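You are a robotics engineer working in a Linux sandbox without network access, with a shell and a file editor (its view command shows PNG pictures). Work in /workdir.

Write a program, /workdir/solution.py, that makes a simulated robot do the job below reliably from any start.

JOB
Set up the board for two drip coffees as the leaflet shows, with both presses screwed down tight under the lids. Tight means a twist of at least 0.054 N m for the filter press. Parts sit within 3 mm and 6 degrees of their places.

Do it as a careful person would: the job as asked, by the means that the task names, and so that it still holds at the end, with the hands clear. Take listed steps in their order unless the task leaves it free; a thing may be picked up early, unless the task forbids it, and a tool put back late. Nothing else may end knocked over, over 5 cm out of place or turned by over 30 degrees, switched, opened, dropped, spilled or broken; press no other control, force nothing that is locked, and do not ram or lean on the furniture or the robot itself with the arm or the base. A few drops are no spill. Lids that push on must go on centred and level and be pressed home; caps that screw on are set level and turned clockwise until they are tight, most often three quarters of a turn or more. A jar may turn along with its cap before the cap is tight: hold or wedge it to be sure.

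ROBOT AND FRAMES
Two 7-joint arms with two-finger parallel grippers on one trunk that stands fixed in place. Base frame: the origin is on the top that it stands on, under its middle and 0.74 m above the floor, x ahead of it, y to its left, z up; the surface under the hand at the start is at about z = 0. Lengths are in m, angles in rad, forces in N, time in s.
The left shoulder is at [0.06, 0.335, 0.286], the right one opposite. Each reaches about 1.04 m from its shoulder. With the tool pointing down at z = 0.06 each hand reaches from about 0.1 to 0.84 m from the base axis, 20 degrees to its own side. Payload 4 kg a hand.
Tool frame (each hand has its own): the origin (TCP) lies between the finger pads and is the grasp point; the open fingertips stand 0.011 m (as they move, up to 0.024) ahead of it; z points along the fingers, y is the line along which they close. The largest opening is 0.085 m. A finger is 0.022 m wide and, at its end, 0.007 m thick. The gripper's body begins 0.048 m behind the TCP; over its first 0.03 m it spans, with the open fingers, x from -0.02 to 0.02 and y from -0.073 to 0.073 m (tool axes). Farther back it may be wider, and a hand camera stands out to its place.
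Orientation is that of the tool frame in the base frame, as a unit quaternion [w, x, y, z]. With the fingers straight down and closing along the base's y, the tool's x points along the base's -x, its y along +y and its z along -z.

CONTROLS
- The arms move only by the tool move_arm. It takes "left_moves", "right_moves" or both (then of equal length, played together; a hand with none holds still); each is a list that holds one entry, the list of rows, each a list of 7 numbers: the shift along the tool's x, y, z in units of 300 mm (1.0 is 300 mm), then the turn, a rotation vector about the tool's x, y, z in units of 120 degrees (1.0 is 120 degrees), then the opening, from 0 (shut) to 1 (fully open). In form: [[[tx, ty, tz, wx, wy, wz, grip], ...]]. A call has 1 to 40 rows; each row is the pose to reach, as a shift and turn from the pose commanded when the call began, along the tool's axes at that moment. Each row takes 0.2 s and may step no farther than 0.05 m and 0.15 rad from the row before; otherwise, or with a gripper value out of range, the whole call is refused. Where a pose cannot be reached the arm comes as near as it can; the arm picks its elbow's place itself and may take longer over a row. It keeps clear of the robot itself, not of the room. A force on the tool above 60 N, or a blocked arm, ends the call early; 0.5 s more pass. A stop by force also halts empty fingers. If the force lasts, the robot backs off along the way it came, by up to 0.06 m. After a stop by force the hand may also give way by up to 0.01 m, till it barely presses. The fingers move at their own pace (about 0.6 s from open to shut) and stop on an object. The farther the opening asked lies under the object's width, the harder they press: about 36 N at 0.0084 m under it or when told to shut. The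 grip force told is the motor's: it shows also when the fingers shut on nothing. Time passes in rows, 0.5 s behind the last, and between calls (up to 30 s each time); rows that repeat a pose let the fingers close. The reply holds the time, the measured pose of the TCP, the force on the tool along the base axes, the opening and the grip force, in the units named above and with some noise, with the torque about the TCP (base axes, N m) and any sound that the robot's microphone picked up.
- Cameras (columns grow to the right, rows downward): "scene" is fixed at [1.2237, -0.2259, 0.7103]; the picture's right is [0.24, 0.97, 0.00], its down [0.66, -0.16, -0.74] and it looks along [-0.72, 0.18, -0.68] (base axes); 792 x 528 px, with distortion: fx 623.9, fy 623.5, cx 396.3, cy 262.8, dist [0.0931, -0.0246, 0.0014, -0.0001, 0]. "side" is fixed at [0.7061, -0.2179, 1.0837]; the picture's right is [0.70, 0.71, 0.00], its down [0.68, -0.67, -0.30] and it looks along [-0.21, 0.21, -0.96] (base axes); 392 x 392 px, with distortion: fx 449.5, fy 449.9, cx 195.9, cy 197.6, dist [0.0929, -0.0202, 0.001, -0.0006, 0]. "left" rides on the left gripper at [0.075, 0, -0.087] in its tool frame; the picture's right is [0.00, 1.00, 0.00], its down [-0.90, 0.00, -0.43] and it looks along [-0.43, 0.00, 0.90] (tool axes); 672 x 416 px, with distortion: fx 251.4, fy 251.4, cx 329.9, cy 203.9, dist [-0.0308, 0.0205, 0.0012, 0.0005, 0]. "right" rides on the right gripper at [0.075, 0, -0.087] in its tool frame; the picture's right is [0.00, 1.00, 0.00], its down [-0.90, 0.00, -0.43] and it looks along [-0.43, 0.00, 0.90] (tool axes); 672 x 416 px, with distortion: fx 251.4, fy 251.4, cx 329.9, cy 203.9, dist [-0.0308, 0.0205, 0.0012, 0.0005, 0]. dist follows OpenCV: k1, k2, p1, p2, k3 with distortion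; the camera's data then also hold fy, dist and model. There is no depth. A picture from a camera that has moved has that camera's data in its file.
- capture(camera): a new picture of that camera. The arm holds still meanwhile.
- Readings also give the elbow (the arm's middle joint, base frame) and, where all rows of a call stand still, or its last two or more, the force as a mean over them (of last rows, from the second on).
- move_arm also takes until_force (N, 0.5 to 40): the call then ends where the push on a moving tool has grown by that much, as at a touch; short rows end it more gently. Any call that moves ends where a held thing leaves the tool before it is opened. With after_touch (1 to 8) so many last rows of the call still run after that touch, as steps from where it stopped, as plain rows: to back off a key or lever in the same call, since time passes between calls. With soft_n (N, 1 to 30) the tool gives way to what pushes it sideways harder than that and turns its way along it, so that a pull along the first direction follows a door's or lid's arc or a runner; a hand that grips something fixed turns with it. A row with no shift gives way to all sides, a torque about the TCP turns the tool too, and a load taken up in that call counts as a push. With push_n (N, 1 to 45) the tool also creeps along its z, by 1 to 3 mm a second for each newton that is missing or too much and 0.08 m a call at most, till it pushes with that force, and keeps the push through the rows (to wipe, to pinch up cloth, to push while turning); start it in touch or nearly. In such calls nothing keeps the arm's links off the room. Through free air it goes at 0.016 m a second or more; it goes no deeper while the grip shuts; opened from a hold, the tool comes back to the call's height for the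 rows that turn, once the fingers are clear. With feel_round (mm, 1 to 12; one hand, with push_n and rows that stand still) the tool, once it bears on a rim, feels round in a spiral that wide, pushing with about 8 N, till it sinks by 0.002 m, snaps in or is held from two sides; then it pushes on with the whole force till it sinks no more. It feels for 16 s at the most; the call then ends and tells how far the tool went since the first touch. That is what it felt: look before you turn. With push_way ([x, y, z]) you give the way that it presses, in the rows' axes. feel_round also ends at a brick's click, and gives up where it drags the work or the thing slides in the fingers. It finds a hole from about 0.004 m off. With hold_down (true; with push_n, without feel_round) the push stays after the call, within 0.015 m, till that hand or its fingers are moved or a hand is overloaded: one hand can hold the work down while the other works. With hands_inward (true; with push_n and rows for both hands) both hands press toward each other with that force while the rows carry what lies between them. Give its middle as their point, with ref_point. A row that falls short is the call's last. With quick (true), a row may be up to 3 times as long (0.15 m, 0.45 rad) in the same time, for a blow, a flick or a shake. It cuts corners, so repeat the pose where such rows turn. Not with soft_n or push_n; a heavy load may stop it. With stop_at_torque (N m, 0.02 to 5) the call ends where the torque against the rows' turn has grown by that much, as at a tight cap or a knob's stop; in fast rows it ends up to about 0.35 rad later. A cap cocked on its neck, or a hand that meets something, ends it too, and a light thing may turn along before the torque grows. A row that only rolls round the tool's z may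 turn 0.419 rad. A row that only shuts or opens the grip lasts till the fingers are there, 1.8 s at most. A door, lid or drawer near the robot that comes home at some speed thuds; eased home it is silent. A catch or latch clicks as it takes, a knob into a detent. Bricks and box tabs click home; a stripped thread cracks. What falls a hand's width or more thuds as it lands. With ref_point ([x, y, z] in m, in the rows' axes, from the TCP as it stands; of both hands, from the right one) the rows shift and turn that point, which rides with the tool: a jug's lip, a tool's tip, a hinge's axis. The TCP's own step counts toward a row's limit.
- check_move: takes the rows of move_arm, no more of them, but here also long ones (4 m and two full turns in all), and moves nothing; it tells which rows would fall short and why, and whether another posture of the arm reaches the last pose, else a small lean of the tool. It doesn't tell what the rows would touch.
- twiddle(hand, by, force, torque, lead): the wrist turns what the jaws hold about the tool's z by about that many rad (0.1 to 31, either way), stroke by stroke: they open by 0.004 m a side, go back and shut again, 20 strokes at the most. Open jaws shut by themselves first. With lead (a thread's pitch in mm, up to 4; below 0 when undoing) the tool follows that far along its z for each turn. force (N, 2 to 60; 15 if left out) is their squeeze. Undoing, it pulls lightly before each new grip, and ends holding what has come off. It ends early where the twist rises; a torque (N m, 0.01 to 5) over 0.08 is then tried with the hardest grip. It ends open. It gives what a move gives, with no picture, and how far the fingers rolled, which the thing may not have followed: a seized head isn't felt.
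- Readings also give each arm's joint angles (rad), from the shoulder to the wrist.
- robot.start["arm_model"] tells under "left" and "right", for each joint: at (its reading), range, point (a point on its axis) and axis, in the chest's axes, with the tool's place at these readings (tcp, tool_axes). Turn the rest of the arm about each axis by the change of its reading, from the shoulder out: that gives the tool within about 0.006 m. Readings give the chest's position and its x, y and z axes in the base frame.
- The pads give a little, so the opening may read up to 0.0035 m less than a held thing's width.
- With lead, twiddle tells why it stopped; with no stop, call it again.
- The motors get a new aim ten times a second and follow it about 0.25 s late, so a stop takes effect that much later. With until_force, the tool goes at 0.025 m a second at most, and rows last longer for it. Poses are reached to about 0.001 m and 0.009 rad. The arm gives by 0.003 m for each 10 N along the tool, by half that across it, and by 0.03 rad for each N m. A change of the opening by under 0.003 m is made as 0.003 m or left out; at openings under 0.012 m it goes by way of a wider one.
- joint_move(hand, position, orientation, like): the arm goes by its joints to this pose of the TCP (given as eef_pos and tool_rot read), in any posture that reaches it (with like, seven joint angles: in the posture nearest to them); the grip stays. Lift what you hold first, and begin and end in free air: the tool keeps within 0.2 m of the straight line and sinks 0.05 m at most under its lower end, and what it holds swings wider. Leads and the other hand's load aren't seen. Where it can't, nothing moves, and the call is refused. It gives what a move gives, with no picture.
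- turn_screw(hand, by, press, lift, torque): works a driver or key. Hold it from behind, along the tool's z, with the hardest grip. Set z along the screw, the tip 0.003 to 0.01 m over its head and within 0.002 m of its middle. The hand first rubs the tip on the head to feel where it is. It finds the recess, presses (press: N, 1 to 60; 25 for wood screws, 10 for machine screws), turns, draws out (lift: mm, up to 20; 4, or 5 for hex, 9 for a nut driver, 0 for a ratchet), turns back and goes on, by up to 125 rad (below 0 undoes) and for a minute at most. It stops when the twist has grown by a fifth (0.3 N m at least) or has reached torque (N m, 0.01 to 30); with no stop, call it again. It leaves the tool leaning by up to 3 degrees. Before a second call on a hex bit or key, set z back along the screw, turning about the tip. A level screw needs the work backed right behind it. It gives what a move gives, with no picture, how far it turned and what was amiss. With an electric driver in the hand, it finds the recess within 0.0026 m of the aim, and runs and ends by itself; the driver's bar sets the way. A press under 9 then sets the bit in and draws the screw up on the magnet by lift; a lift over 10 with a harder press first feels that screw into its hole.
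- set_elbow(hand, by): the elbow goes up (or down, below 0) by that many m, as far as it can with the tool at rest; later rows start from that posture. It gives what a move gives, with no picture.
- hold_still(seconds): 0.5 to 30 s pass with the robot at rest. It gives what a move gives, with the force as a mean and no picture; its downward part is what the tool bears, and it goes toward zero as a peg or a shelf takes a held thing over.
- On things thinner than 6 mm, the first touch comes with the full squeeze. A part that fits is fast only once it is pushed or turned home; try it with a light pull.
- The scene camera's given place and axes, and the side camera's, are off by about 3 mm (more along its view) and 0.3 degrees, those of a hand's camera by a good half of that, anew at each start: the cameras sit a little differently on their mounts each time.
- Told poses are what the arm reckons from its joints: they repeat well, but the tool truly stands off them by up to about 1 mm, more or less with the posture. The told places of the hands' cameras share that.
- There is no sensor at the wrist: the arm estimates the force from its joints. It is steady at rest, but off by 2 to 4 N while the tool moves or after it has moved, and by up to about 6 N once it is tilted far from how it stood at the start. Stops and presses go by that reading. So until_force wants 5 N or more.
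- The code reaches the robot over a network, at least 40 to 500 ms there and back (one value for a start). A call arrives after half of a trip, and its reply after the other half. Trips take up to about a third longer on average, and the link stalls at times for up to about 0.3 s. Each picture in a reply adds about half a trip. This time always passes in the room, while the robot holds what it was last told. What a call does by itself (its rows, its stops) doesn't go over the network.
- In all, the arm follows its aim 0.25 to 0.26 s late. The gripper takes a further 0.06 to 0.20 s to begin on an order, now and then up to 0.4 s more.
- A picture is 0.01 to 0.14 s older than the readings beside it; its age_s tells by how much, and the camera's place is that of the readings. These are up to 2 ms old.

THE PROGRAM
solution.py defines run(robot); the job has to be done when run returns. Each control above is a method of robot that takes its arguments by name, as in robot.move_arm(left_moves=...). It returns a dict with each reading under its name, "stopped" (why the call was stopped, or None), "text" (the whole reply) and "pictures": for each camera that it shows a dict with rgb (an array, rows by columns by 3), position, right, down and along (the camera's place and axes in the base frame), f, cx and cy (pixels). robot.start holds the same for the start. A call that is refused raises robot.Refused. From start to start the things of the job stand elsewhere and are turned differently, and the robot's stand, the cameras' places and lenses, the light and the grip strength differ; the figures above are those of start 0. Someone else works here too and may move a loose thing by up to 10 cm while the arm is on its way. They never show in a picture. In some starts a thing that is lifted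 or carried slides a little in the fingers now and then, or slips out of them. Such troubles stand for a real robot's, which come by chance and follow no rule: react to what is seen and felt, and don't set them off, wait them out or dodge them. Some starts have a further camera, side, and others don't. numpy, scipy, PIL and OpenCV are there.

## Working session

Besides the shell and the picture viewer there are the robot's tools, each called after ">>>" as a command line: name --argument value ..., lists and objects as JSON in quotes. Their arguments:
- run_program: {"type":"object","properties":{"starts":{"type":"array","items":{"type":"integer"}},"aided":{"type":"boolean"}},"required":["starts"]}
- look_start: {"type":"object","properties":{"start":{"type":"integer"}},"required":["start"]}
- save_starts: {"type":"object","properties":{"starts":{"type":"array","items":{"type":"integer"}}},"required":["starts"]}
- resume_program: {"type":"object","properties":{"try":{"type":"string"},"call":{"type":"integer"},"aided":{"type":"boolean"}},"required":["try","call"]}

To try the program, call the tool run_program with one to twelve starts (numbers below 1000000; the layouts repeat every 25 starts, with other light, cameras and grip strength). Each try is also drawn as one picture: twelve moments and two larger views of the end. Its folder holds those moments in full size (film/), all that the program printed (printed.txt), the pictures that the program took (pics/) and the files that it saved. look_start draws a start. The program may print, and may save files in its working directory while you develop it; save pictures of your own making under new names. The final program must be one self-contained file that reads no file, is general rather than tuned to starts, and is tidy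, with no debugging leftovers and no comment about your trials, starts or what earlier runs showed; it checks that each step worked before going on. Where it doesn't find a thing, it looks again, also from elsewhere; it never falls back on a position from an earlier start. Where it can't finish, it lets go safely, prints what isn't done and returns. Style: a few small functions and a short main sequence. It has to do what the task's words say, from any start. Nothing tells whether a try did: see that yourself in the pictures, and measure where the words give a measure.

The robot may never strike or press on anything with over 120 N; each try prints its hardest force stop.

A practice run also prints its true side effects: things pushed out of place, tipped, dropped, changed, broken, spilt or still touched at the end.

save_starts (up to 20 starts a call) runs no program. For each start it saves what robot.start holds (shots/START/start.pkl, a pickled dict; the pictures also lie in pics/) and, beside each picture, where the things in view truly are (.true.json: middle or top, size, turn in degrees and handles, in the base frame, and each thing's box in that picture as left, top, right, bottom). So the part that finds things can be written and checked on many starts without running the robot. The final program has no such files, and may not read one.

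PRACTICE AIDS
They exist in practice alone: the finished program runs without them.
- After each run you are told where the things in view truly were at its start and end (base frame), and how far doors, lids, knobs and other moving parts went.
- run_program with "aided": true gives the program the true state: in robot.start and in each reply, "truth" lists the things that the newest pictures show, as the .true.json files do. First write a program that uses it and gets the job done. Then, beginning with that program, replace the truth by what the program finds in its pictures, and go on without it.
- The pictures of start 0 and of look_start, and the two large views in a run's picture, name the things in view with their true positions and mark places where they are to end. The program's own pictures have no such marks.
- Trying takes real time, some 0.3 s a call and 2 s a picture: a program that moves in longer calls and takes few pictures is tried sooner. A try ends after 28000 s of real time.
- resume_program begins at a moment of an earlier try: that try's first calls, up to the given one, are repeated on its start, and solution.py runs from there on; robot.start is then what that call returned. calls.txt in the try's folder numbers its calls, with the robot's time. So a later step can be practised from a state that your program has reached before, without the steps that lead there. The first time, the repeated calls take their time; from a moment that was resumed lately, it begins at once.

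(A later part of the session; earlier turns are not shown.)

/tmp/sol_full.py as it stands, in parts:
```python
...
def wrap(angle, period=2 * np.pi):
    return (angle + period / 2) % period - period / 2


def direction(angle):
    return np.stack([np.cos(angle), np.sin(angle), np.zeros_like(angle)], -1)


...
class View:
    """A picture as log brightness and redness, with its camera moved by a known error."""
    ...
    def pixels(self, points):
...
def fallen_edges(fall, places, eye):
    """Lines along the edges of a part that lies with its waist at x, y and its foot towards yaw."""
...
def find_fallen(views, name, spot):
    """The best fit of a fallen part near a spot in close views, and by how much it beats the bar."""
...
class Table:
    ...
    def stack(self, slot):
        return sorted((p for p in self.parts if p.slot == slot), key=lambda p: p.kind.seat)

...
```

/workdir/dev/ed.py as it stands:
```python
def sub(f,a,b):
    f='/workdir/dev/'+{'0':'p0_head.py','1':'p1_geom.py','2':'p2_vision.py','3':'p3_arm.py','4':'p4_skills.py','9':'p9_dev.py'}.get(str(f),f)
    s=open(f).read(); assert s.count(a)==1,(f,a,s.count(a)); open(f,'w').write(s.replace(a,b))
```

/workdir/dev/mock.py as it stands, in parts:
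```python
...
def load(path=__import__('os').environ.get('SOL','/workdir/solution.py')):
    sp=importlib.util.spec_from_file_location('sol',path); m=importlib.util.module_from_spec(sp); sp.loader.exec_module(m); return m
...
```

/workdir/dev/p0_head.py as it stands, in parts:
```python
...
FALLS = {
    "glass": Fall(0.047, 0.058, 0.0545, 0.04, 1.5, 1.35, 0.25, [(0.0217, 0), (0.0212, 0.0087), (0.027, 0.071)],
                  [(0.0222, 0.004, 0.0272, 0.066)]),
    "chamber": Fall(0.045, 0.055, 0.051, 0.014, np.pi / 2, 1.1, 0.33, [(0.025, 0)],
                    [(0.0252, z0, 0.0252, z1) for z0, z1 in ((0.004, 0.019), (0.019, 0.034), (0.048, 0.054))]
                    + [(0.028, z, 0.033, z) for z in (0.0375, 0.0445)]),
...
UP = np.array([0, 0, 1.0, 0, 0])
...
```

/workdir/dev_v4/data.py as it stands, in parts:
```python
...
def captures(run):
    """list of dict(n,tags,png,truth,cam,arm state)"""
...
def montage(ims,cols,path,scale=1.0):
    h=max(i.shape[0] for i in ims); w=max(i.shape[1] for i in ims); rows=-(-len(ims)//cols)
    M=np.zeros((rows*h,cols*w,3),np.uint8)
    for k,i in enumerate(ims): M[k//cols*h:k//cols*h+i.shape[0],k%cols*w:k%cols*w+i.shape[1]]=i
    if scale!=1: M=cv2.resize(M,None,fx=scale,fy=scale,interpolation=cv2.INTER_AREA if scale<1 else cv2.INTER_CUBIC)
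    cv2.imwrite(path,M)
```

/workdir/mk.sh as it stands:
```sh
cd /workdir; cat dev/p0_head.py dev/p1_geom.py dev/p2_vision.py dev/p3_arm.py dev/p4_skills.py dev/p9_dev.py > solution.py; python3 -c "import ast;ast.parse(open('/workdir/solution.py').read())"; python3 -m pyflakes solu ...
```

```bash
cd /workdir; for s in 55 60 62 66 59; do echo == $s; grep -E "toppled|fallen|stood|standing|unreach|missed|Trouble|survey|lowered" runs/030_start$s/full.txt | cut -c1-170; done
```

```text
== 55
survey 8 ch1.1 pr0.9 pr0.9 gl0.9 li0.8 li0.7 pl0.7 pl0.6 ch0.5 ti0.5 gl0.4
toppled chamber left [ 0.73 -0.06  0.04 -0.53  0.95]
toppled chamber right [ 0.32  0.13  0.04 -0.   -0.62]
survey 8 pr1.2 pr1.0 li0.8 pl0.8 li0.7 gl0.6 gl0.6 pl0.5 ti0.5
survey 16 pr2.0 li2.0 li1.8 pl1.6 pr1.4 gl1.3 gl1.0 ti0.8 pl0.8
survey 24 pr2.9 li2.8 pl2.6 li2.3 pr2.0 gl2.0 ti1.7 gl1.5 pl0.9
fallen chamber [0.299 0.073 0.   ] [0.283 0.079 2.867] 0.26 [ 0.06  0.43  0.48  0.7   0.74  0.67  0.24 -0.06  0.63 -0.08  0.66]
fallen chamber [ 0.76  -0.072  0.   ] [ 0.788 -0.083  5.747] 0.51 [0.11 0.83 0.73 0.57 0.47 0.65 0.77 0.81 0.82 0.82 0.95]
fallen chamber [ 0.809 -0.086  0.   ] [ 0.791 -0.084  5.757] 0.35 [0.09 0.6  0.48 0.26 0.67 0.59 0.67 0.46 0.04 0.88 0.64]
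fallen chamber [ 0.987 -0.136  0.   ] [ 0.971 -0.123  0.205] 0.03 [ 0.    0.   -0.    0.01  0.    0.02  0.02  0.29  0.    0.18 -0.  ]
fallen chamber [1.075 0.091 0.   ] [1.073 0.073 0.372] 0.09 [ 0.02  0.02  0.03  0.06 -0.02  0.    0.1   0.62  0.01  0.5   0.18]
fallen chamber [ 1.033 -0.078  0.   ] [ 1.037 -0.095  3.746] 0.06 [-0.    0.04  0.02  0.03 -0.    0.01  0.01  0.    0.43 -0.    0.37]
fallen chamber [-0.101 -0.165  0.   ] [-0.128 -0.163  4.326] 0.03 [-0.02  0.01  0.42  0.12  0.   -0.02  0.03  0.05 -0.02  0.    0.03]
fallen chamber [1.013 0.025 0.   ] [1.055 0.051 6.159] 0.12 [-0.    0.04 -0.06  0.01 -0.03  0.    0.    0.58  0.51  0.57  0.54]
lowered chamber None [ 0.   0.4 -0.9] True
stood chamber True right [ 0.23  0.06  0.12 -0.36  0.67]
standing chamber True [ 2.1 -6.1  0. ]
== 60
survey 8 gl0.9 li0.8 ch0.8 pr0.8 pl0.7 ch0.7 gl0.6 li0.6 pr0.6 pl0.6 ti0.4
toppled chamber right [ 0.35  0.09  0.04 -0.07 -0.62]
toppled chamber right [ 0.2   0.03  0.04  2.2  -0.62]
survey 8 pl1.0 li0.9 gl0.8 pr0.7 pl0.7 gl0.6 li0.6 pr0.6 ti0.5
survey 16 gl1.6 li1.5 pl1.4 pr1.4 pl1.2 li1.1 gl1.1 pr0.9 ti0.7
survey 24 li2.3 gl2.2 li2.1 pl1.9 gl1.9 pl1.8 pr1.8 pr1.1 ti0.9
fallen chamber [0.326 0.05  0.   ] [0.31  0.051 2.961] 0.33 [ 0.28  0.65  0.8   0.72  0.89  0.5   0.68 -0.12  0.52 -0.07  0.88]
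fallen chamber [ 0.219 -0.003  0.   ] [ 0.231 -0.022  5.185] 0.22 [0.11 0.37 0.66 0.31 0.46 0.1  0.13 0.04 0.39 0.04 0.73]
fallen chamber [0.492 0.07  0.   ] [0.532 0.044 0.428] 0.13 [ 0.04  0.01  0.65 -0.01  0.28 -0.01  0.04  0.05  0.49  0.06  0.53]
fallen chamber [ 0.973 -0.244  0.   ] [ 0.974 -0.222  2.547] 0.08 [ 0.   -0.   -0.01  0.01 -0.01 -0.01  0.01  0.63  0.    0.64  0.01]
fallen chamber [0.217 0.222 0.   ] [0.214 0.19  5.911] 0.14 [-0.01 -0.01  0.72  0.01  0.8   0.01  0.63 -0.    0.05  0.01  0.04]
fallen chamber [0.135 0.229 0.   ] [0.167 0.206 0.166] 0.14 [0.01 0.02 0.29 0.01 0.27 0.04 0.61 0.03 0.3  0.01 0.55]
fallen chamber [ 0.82  -0.109  0.   ] [ 0.813 -0.081  2.66 ] 0.09 [-0.   -0.   -0.    0.01 -0.    0.    0.02  0.67  0.15  0.6   0.  ]
fallen chamber [ 0.944 -0.006  0.   ] [0.905 0.011 4.073] 0.08 [-0.01  0.    0.73  0.02  0.52 -0.    0.    0.03  0.07  0.01 -0.01]
== 62
survey 8 li1.0 ch0.9 pr0.8 gl0.7 ti0.6 gl0.6 pl0.6 pr0.6 ch0.5 pl0.4 li0.4
toppled chamber right [ 0.56 -0.06  0.04  1.34 -0.62]
survey 8 li1.1 pr0.8 ch0.7 ti0.6 pr0.6 pl0.6 gl0.6 gl0.5 li0.4 pl0.4
survey 16 li2.1 ti1.7 gl1.7 li1.4 pr1.3 pl1.3 pr1.2 gl1.1 pl0.9 ch0.9
survey 22 li2.7 pr2.3 ti2.3 gl2.2 pr1.8 li1.8 gl1.6 pl1.6 ch1.4 pl1.1
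fallen chamber [ 0.502 -0.074  0.   ] [ 0.5   -0.086  4.605] 0.24 [ 0.42  0.76  0.22  0.49  0.13  0.48  0.04  0.76 -0.05  0.82 -0.05]
fallen chamber [0.566 0.193 0.   ] [0.606 0.232 0.633] 0.13 [ 0.05  0.71  0.75  0.12  0.33 -0.01  0.06  0.01  0.02 -0.01  0.01]
fallen chamber [0.144 0.401 0.   ] [0.114 0.415 1.637] 0.22 [ 0.02  0.84 -0.    0.66  0.01 -0.01  0.02  0.85  0.92  0.09  0.02]
fallen chamber [0.033 0.162 0.   ] [0.033 0.157 4.928] 0.03 [0.01 0.01 0.01 0.05 0.   0.01 0.03 0.21 0.03 0.12 0.01]
fallen chamber [-0.009  0.134  0.   ] [-2.000e-03  1.010e-01  3.406e+00] 0.04 [-0.01  0.24  0.03  0.06 -0.01  0.06  0.02  0.18  0.01  0.09 -0.01]
fallen chamber [0.75  0.184 0.   ] [0.783 0.224 1.151] 0.11 [ 0.05  0.42  0.69 -0.03  0.43 -0.04 -0.03  0.23  0.01  0.08  0.03]
fallen chamber [0.614 0.277 0.   ] [0.606 0.234 4.771] 0.12 [ 0.04  0.75  0.77  0.19  0.1  -0.    0.02  0.01  0.03  0.02 -0.01]
fallen chamber [ 0.629 -0.086  0.   ] [ 0.61  -0.081  0.702] 0.07 [-0.    0.    0.    0.02  0.04  0.36 -0.    0.21  0.01  0.39  0.04]
== 66
survey 8 li1.0 pr0.8 pl0.8 ti0.7 ch0.6 pr0.6 gl0.6 pl0.5 ch0.4 gl0.4 li0.3
toppled chamber right [ 0.81 -0.16  0.04 -1.76 -0.62]
toppled chamber right [ 0.81  0.09  0.04 -0.13  0.95]
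survey 8 gl1.2 pr0.8 pl0.8 li0.7 ch0.7 ti0.7 pr0.6 pl0.6 li0.5 gl0.4
survey 16 pr1.9 gl1.8 pr1.7 li1.5 pl1.2 ch1.2 pl1.2 li1.0 ti0.9 gl0.9
survey 24 gl2.6 pr2.6 pr2.2 li2.2 ch1.7 pl1.7 li1.6 pl1.6 gl1.6 ti1.3
fallen chamber [ 0.832 -0.119  0.   ] [ 0.822 -0.112  1.439] 0.27 [-0.12  0.87  0.54  0.85  0.69  0.09  0.71 -0.09  0.32  0.32  0.61]
fallen chamber [ 0.991 -0.139  0.   ] [ 1.002 -0.153  3.079] 0.03 [ 0.02  0.03 -0.01  0.03 -0.01  0.02  0.    0.16  0.1   0.18  0.02]
fallen chamber [ 1.033 -0.076  0.   ] [ 1.045 -0.079  4.12 ] 0.07 [-0.    0.    0.01  0.03  0.02  0.04  0.33 -0.    0.36  0.03  0.23]
fallen chamber [-0.097 -0.161  0.   ] [-0.128 -0.169  4.269] 0.04 [0.04 0.03 0.1  0.22 0.01 0.01 0.04 0.11 0.03 0.04 0.03]
fallen chamber [ 0.946 -0.01   0.   ] [ 0.949 -0.044  5.628] 0.08 [ 0.03  0.01  0.08  0.03  0.    0.06  0.01  0.56 -0.01  0.48  0.  ]
fallen chamber [ 0.326 -0.195  0.   ] [ 0.33  -0.175  3.082] 0.2 [-0.01  0.01  0.01  0.01  0.17 -0.    0.92  0.56  0.38  0.18  0.93]
fallen chamber [1.019 0.021 0.   ] [1.057 0.047 6.153] 0.12 [ 0.    0.03 -0.07  0.03 -0.01  0.02  0.    0.64  0.57  0.59  0.42]
fallen chamber [0.832 0.225 0.   ] [0.805 0.249 3.57 ] 0.03 [ 0.01  0.03 -0.01 -0.01  0.01  0.12  0.04  0.03  0.07  0.01  0.3 ]
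== 59
survey 8 ch0.9 li0.8 gl0.8 pr0.8 pr0.7 ch0.7 ti0.5 pl0.4 li0.4 gl0.3 pl0.3
toppled chamber right [ 0.49  0.11  0.04  2.04 -0.62]
toppled chamber right [ 0.77 -0.06  0.04  0.71  0.95]
survey 8 gl0.9 li0.7 ti0.6 pr0.5 pr0.5 pl0.4 gl0.4 li0.4 pl0.3
survey 16 gl1.7 li1.6 pl1.4 pr1.2 pr1.1 ti0.8 li0.7 gl0.7 pl0.6
survey 24 li2.5 gl2.4 pr1.8 pl1.7 pr1.5 ti1.3 pl1.0 li0.9 gl0.9
fallen chamber [ 0.799 -0.048  0.   ] [ 0.82  -0.032  0.633] 0.45 [0.26 0.59 0.79 0.33 0.87 0.59 0.26 0.57 0.46 0.87 0.26]
fallen chamber [0.504 0.083 0.   ] [0.512 0.059 5.171] 0.33 [0.2  0.19 0.24 0.24 0.19 0.67 0.53 0.22 0.44 0.57 0.82]
lowered chamber None [0.4 0.1 0.5] True
stood chamber True right [ 0.32 -0.05  0.13  0.82 -0.42]
standing chamber True [ 2.8 -4.4  0. ]
lowered chamber None [ 0.7 -0.3 -3. ] True
stood chamber True right [0.54 0.02 0.12 0.63 0.67]
standing chamber True [5.2 4.5 0. ]
```

```bash
cd /workdir/dev; cat > t_c4.py <<'E'
from t_g1 import *
def sets():
    for run in ['029_start44']+[f'030_start{s}' for s in (55,59,60,62,66)]:
        C=[c for c in captures(run) if 'examine' in c['tags']]; GG=[]
        for c in C:
            v=S.View(load(c['png'])); spot=v.position-v.axes[:,2]*v.position[2]/v.axes[2,2]
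            if GG and np.linalg.norm(GG[-1][1]-spot)<0.012 and len(GG[-1][0])<3: GG[-1][0].append(v)
            else: GG.append([[v],spot,c['truth']])
        for views,spot,truth in GG:
            near=[t for t in truth if np.hypot(*(np.array(t['centre'][:2])-spot[:2]))<0.035 and 'chamber' in t['name'] and 30<t['tilt']]
            if len(views)>1: yield run,views,spot,near[0] if near else None
if __name__=='__main__':
    ims=[]; seen=set()
    for run,views,spot,t in sets():
        if t is None or (run,round(t['centre'][0],2)) in seen: continue
        seen.add((run,round(t['centre'][0],2))); print(run,t['centre'],t['yaw'],t['tilt'])
        for v in views[::2]:
            px=v.pixels(np.array(t['centre'])).round().astype(int)
            ims.append(cv2.resize(v.picture['rgb'][px[1]-50:px[1]+50,px[0]-50:px[0]+50,::-1],None,fx=3,fy=3,interpolation=cv2.INTER_CUBIC))
    montage(ims,6,'/workdir/v/m.png')
E
python3 t_c4.py
```

```text
029_start44 [0.148, -0.023, 0.025] -21.0 90
030_start55 [0.301, 0.073, 0.026] -91.0 90
030_start55 [0.775, -0.076, 0.025] -120.0 90
030_start59 [0.81, -0.04, 0.025] 127.0 90
030_start59 [0.507, 0.074, 0.026] 28.0 90
030_start60 [0.323, 0.049, 0.026] -98.0 90
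030_start60 [0.219, -0.008, 0.026] 36.0 90
030_start62 [0.507, -0.072, 0.026] -11.0 90
030_start66 [0.821, -0.123, 0.026] -10.0 90
```

View /workdir/v/m.png

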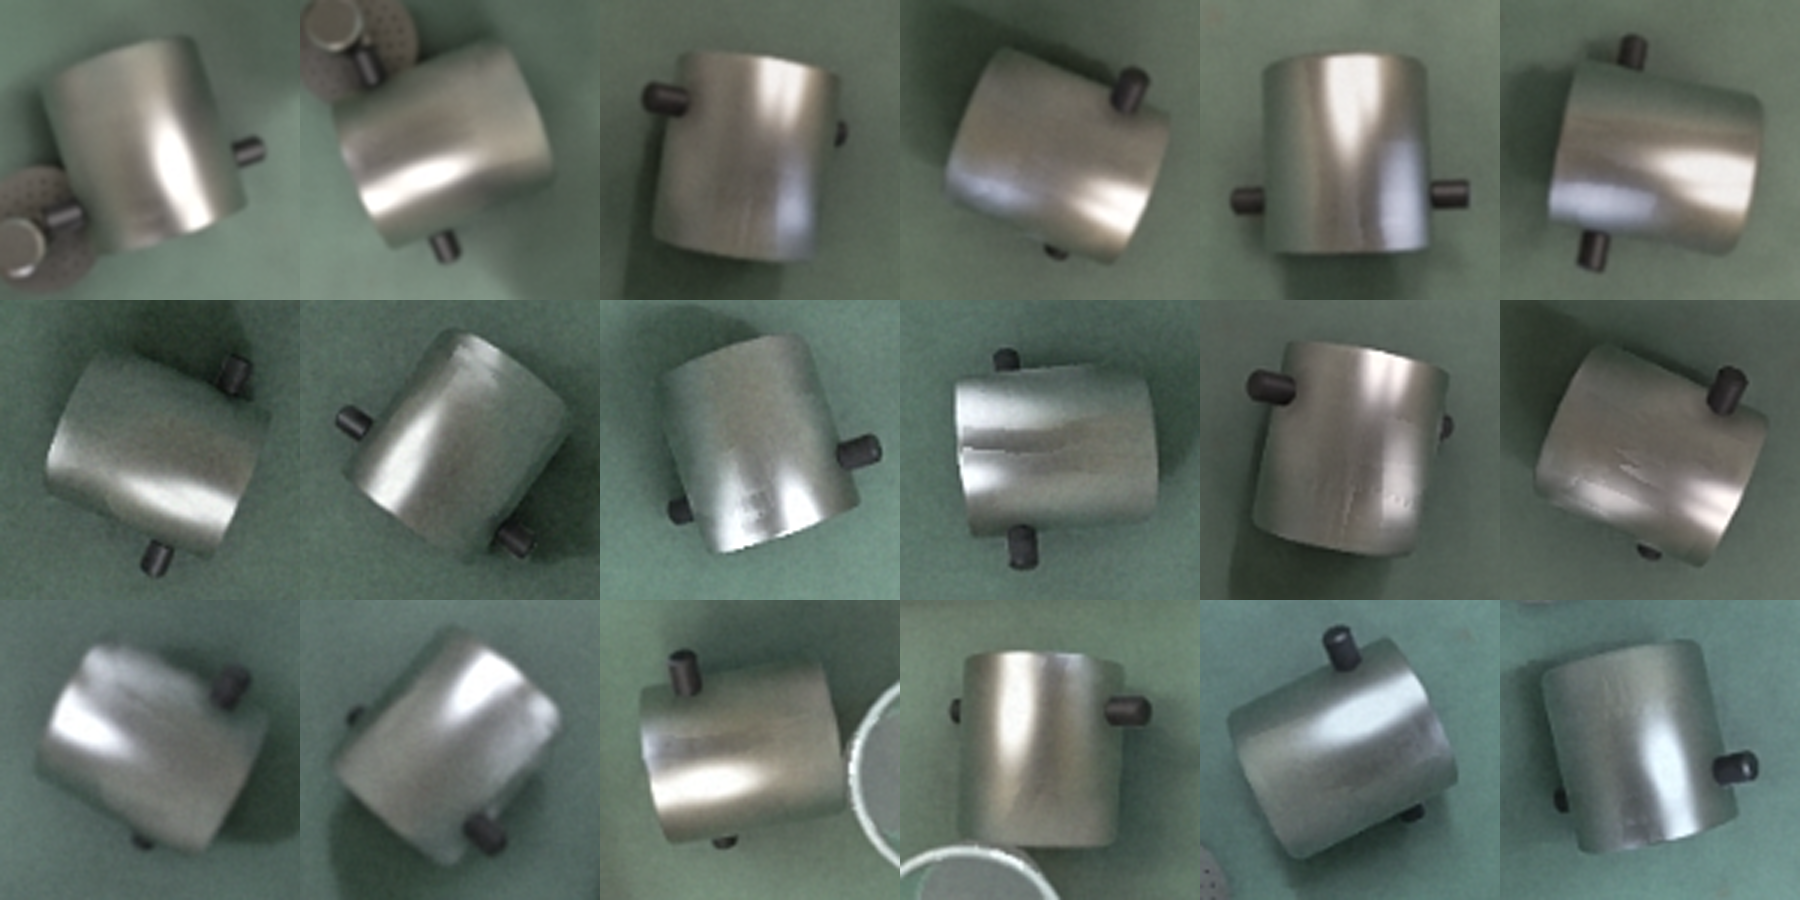

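```bash
cd /workdir/dev; cat > t_c5.py <<'E'
from t_c4 import *
import sys
S.print=lambda *a:None
def edges(fall, places, eye, half):
    lines = [S.direction(np.linspace(*half, 17)) * radius + [0, 0, height] for radius, height in fall.rings]
    lines += [np.linspace((s * r0, 0, h0), (s * r1, 0, h1), 17) for r0, h0, r1, h1 in fall.sides for s in (-1, 1)]
    waist = places * [1, 1, 0] + [0, 0, fall.width / 2 * np.sin(fall.lean)]
    axis = np.cos(fall.lean) * S.UP[:3] - np.sin(fall.lean) * S.direction(places[:, 2])
    across = np.cross(axis, waist - eye)
    across /= np.linalg.norm(across, axis=1, keepdims=True)
    axes = np.stack([across, np.cross(axis, across), axis], 1)
    return (waist - fall.waist * axis)[:, None, None] + np.array(lines) @ axes[:, None]
F=S.FALLS['chamber']; R2=[(0.025,0),(0.025,0.055)]
V={'half,h255-285':(F._replace(rings=R2,sides=[(0.0252,0.004,0.0252,0.034)]+[(0.0255,z,0.0285,z) for z in (0.0375,0.0445)]),(0,np.pi)),
 'full,h255-285':(F._replace(rings=R2,sides=[(0.0252,0.004,0.0252,0.034)]+[(0.0255,z,0.0285,z) for z in (0.0375,0.0445)]),(0,2*np.pi)),
 'half,h22-32':(F._replace(rings=R2,sides=[(0.0252,0.004,0.0252,0.034)]+[(0.022,z,0.032,z) for z in (0.0375,0.0445)]),(0,np.pi)),
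 'full1,h24-30':(F._replace(rings=R2[:1],sides=[(0.0252,0.004,0.0252,0.034),(0.0252,0.048,0.0252,0.054)]+[(0.024,z,0.03,z) for z in (0.0375,0.0445)]),(0,2*np.pi)),
}
if __name__=='__main__':
  T=list(sets()); seen=set(); P=[]
  for run,views,spot,t in T:
    if t is not None and (run,round(t['centre'][0],2)) not in seen: seen.add((run,round(t['centre'][0],2))); P.append((views,spot,t))
  N=[(v,s) for r,v,s,t in T if t is None][::2]
  for k,(f,half) in V.items():
    S.FALLS['chamber']=f; S.fallen_edges=lambda a,b,c:edges(a,b,c,half); tr=[]
    for views,spot,t in P:
        m,p=S.find_fallen(views,'chamber',spot); c=p.foot-S.direction(p.yaw)*0.0135
        tr.append(f"{m+f.match:.2f}/{1000*np.hypot(*(c-t['centre'])[:2]):.0f}/{np.degrees(S.wrap(p.yaw-np.radians(t['yaw']))):.0f}")
    r=[round(float(S.find_fallen(v,'chamber',s)[0]+f.match),2) for v,s in N]
    print(k,' '.join(tr),'\n   false',sorted(r,reverse=True)[:6],flush=True)
E
timeout 570 python3 t_c5.py
```

```text
half,h255-285 0.48/3/-89 0.27/9/171 0.19/37/-4 0.25/3/-97 0.17/10/-4 0.28/7/174 0.18/37/6 0.20/30/-41 0.26/2/95 
   false [0.2, 0.19, 0.18, 0.17, 0.16, 0.14]
full,h255-285 0.32/2/-86 0.28/9/171 0.18/37/-4 0.20/42/6 0.17/10/-69 0.29/7/174 0.18/36/6 0.21/30/-39 0.19/31/2 
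   false [0.22, 0.21, 0.17, 0.16, 0.16, 0.14]
half,h22-32 0.33/3/-89 0.25/9/171 0.21/1/89 0.19/42/8 0.17/9/176 0.23/8/173 0.17/37/6 0.19/15/10 0.17/33/-1 
   false [0.17, 0.16, 0.16, 0.14, 0.13, 0.13]
full1,h24-30 0.40/3/-89 0.20/20/-13 0.18/1/87 0.17/1/-91 0.32/2/-91 0.28/1/-92 0.13/13/173 0.18/31/-40 0.18/3/95 
   false [0.19, 0.18, 0.15, 0.14, 0.13, 0.13]
```

```bash
cd /workdir/dev; cat > t_c6.py <<'E'
from t_c4 import *
fits={55:[(0.283,0.079,2.867),(0.788,-0.083,5.747)],60:[(0.31,0.051,2.961),(0.231,-0.022,5.185)],62:[(0.5,-0.086,4.605)],66:[(0.822,-0.112,1.439)],59:[(0.82,-0.032,0.633),(0.512,0.059,5.171)]}
ims=[]; seen=set()
for run,views,spot,t in sets():
    if t is None or '029' in run or (run,round(t['centre'][0],2)) in seen: continue
    seen.add((run,round(t['centre'][0],2))); b=np.array(min(fits[int(run[-2:])],key=lambda f:np.hypot(f[0]-spot[0],f[1]-spot[1])))
    v=views[0]; px=v.pixels(np.array(t['centre'])).round().astype(int)
    im=cv2.resize(v.picture['rgb'][px[1]-50:px[1]+50,px[0]-50:px[0]+50,::-1],None,fx=3,fy=3,interpolation=cv2.INTER_CUBIC)
    for l in v.pixels(S.fallen_edges(S.FALLS['chamber'],b[None],v.position))[0]:
        for q in l: cv2.circle(im,tuple(((q-px+50+0.5)*3).astype(int).tolist()),1,(0,0,255),-1)
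    ims.append(im)
montage(ims,4,'/workdir/v/m.png')
E
python3 t_c6.py
```

```text
(no output)
```

View /workdir/v/m.png

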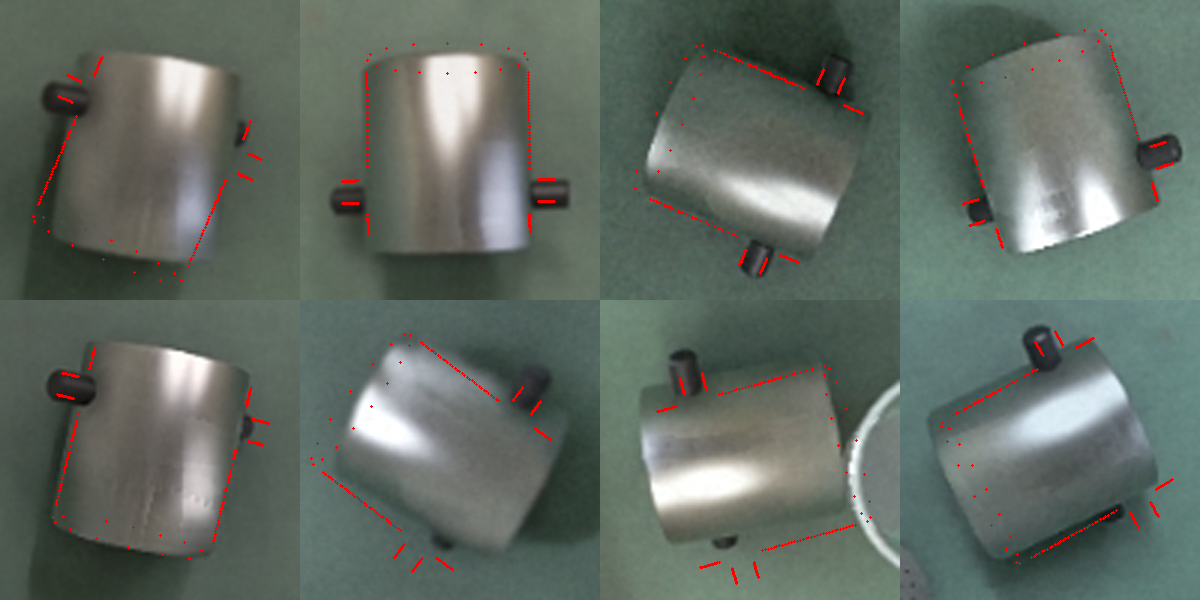

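```bash
cd /workdir/dev; python3 - <<'E'
from ed import sub
sub(0,'np.pi / 2, 1.1, 0.33, [(0.025, 0)]','np.pi / 2, 1.1, 0.2, [(0.025, 0)]')
E
cd ..; sh mk.sh; python3 dev/mock.py $(seq 0 24) 2>&1 | cut -c1-150
```

```text
0 sim 1110 calls 965 8s gl:l10 pl:l-0 pl:l-0 pr:r30 li:r10 {'rroll3.8'} slips 0 done 11 [1440, 1440]
1 sim 1075 calls 941 8s gl:r10 ch:r30 pr:l-0 li:l20 {'rroll3.8'} slips 0 done 11 [1440, 1440]
2 sim 1037 calls 910 7s pl:l20 ch:r38 li:r10 {'lroll3.8'} slips 0 done 11 [1440, 1440]
3 sim 1088 calls 953 8s gl:l51 ch:r-0 pr:r-0 li:r10 {'lroll3.8'} slips 0 done 11 [1440, 1440]
4 sim 1092 calls 951 8s gl:r45 pl:r10 li:l-0 li:l20 {'rroll3.8'} slips 0 done 11 [1440, 1440]
5 sim 1093 calls 949 7s gl:l10 ch:r45 pr:l0 li:l30 {'rroll3.8'} slips 0 done 11 [1440, 1440]
6 sim 1138 calls 985 9s gl:l0 pl:r10 ch:r10 pr:l30 li:l0 li:r30 {'rroll3.8'} slips 0 done 11 [1440, 1440]
7 sim 1116 calls 970 9s ti:r10 ch:r0 pr:r0 li:l10 li:l-30 {'lroll3.8'} slips 0 done 11 [1440, 1440]
8 sim 1166 calls 1008 9s gl:r51 pl:r0 pl:l30 ch:r10 li:r-0 li:l20 {'lroll3.8'} slips 0 done 11 [1440, 1440]
9 sim 1142 calls 983 11s gl:l0 gl:r10 ch:r20 pr:l-0 li:l-0 {'rroll3.8'} slips 0 done 11 [1440, 1440]
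10 sim 1062 calls 925 7s pl:l-0 ch:l10 li:l30 {'rroll3.8'} slips 0 done 11 [1440, 1440]
11 sim 1080 calls 943 8s ti:l0 pl:l0 pr:l10 li:r20 {'rroll3.8'} slips 0 done 11 [1440, 1440]
12 sim 1071 calls 938 8s pl:r-0 pl:l10 pr:l10 li:r-0 {'lroll3.8'} slips 0 done 11 [1440, 1440]
13 sim 1073 calls 941 7s gl:r38 pl:l10 pr:r-0 li:l30 {'lroll3.8'} slips 0 done 11 [1440, 1440]
14 sim 1069 calls 935 8s ch:r20 pr:l20 li:l0 li:r30 {'rroll3.8'} slips 0 done 11 [1440, 1440]
15 sim 1207 calls 1037 11s ti:l-0 gl:l-0 pl:l0 ch:l-0 pr:l-0 li:l-0 li:r-10 {'rroll2.5', 'rroll3.8'} slips 0 done 11 [1440, 1440]
16 sim 1072 calls 936 7s ti:l0 pl:l0 ch:r45 pr:r20 {'rroll3.8'} slips 0 done 11 [1440, 1440]
17 sim 1051 calls 917 7s gl:r-0 pl:l-10 li:l-30 {'lroll3.8'} slips 0 done 11 [1440, 1440]
18 sim 1249 calls 1034 9s gl:l-0 gl:l-10 pl:l0 pr:l0 li:l-0 {'rroll3.8'} slips 0 done 11 [1440, 1440]
19 sim 1068 calls 939 7s ti:l10 pl:r-0 ch:l51 li:r20 {'lroll3.8'} slips 0 done 11 [1440, 1440]
20 sim 1108 calls 970 8s pl:r-0 pl:l38 ch:r30 pr:r-0 li:l10 {'lroll3.8'} slips 0 done 11 [1440, 1440]
21 sim 1219 calls 1040 9s gl:l-0 pl:r-10 pl:r10 li:l-0 li:l-0 {'rroll2.0', 'rroll3.8'} slips 0 done 11 [1440, 1440]
22 sim 1105 calls 963 8s gl:r10 pl:l0 ch:l0 pr:r30 li:r38 {'rroll3.8'} slips 0 done 11 [1440, 1440]
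23 sim 1071 calls 936 7s gl:r10 ch:r30 pr:r38 li:l38 {'rroll3.8'} slips 0 done 11 [1440, 1440]
24 sim 1018 calls 896 6s gl:l30 pl:r10 {'rroll3.8'} slips 0 done 11 [1440, 1440]
```

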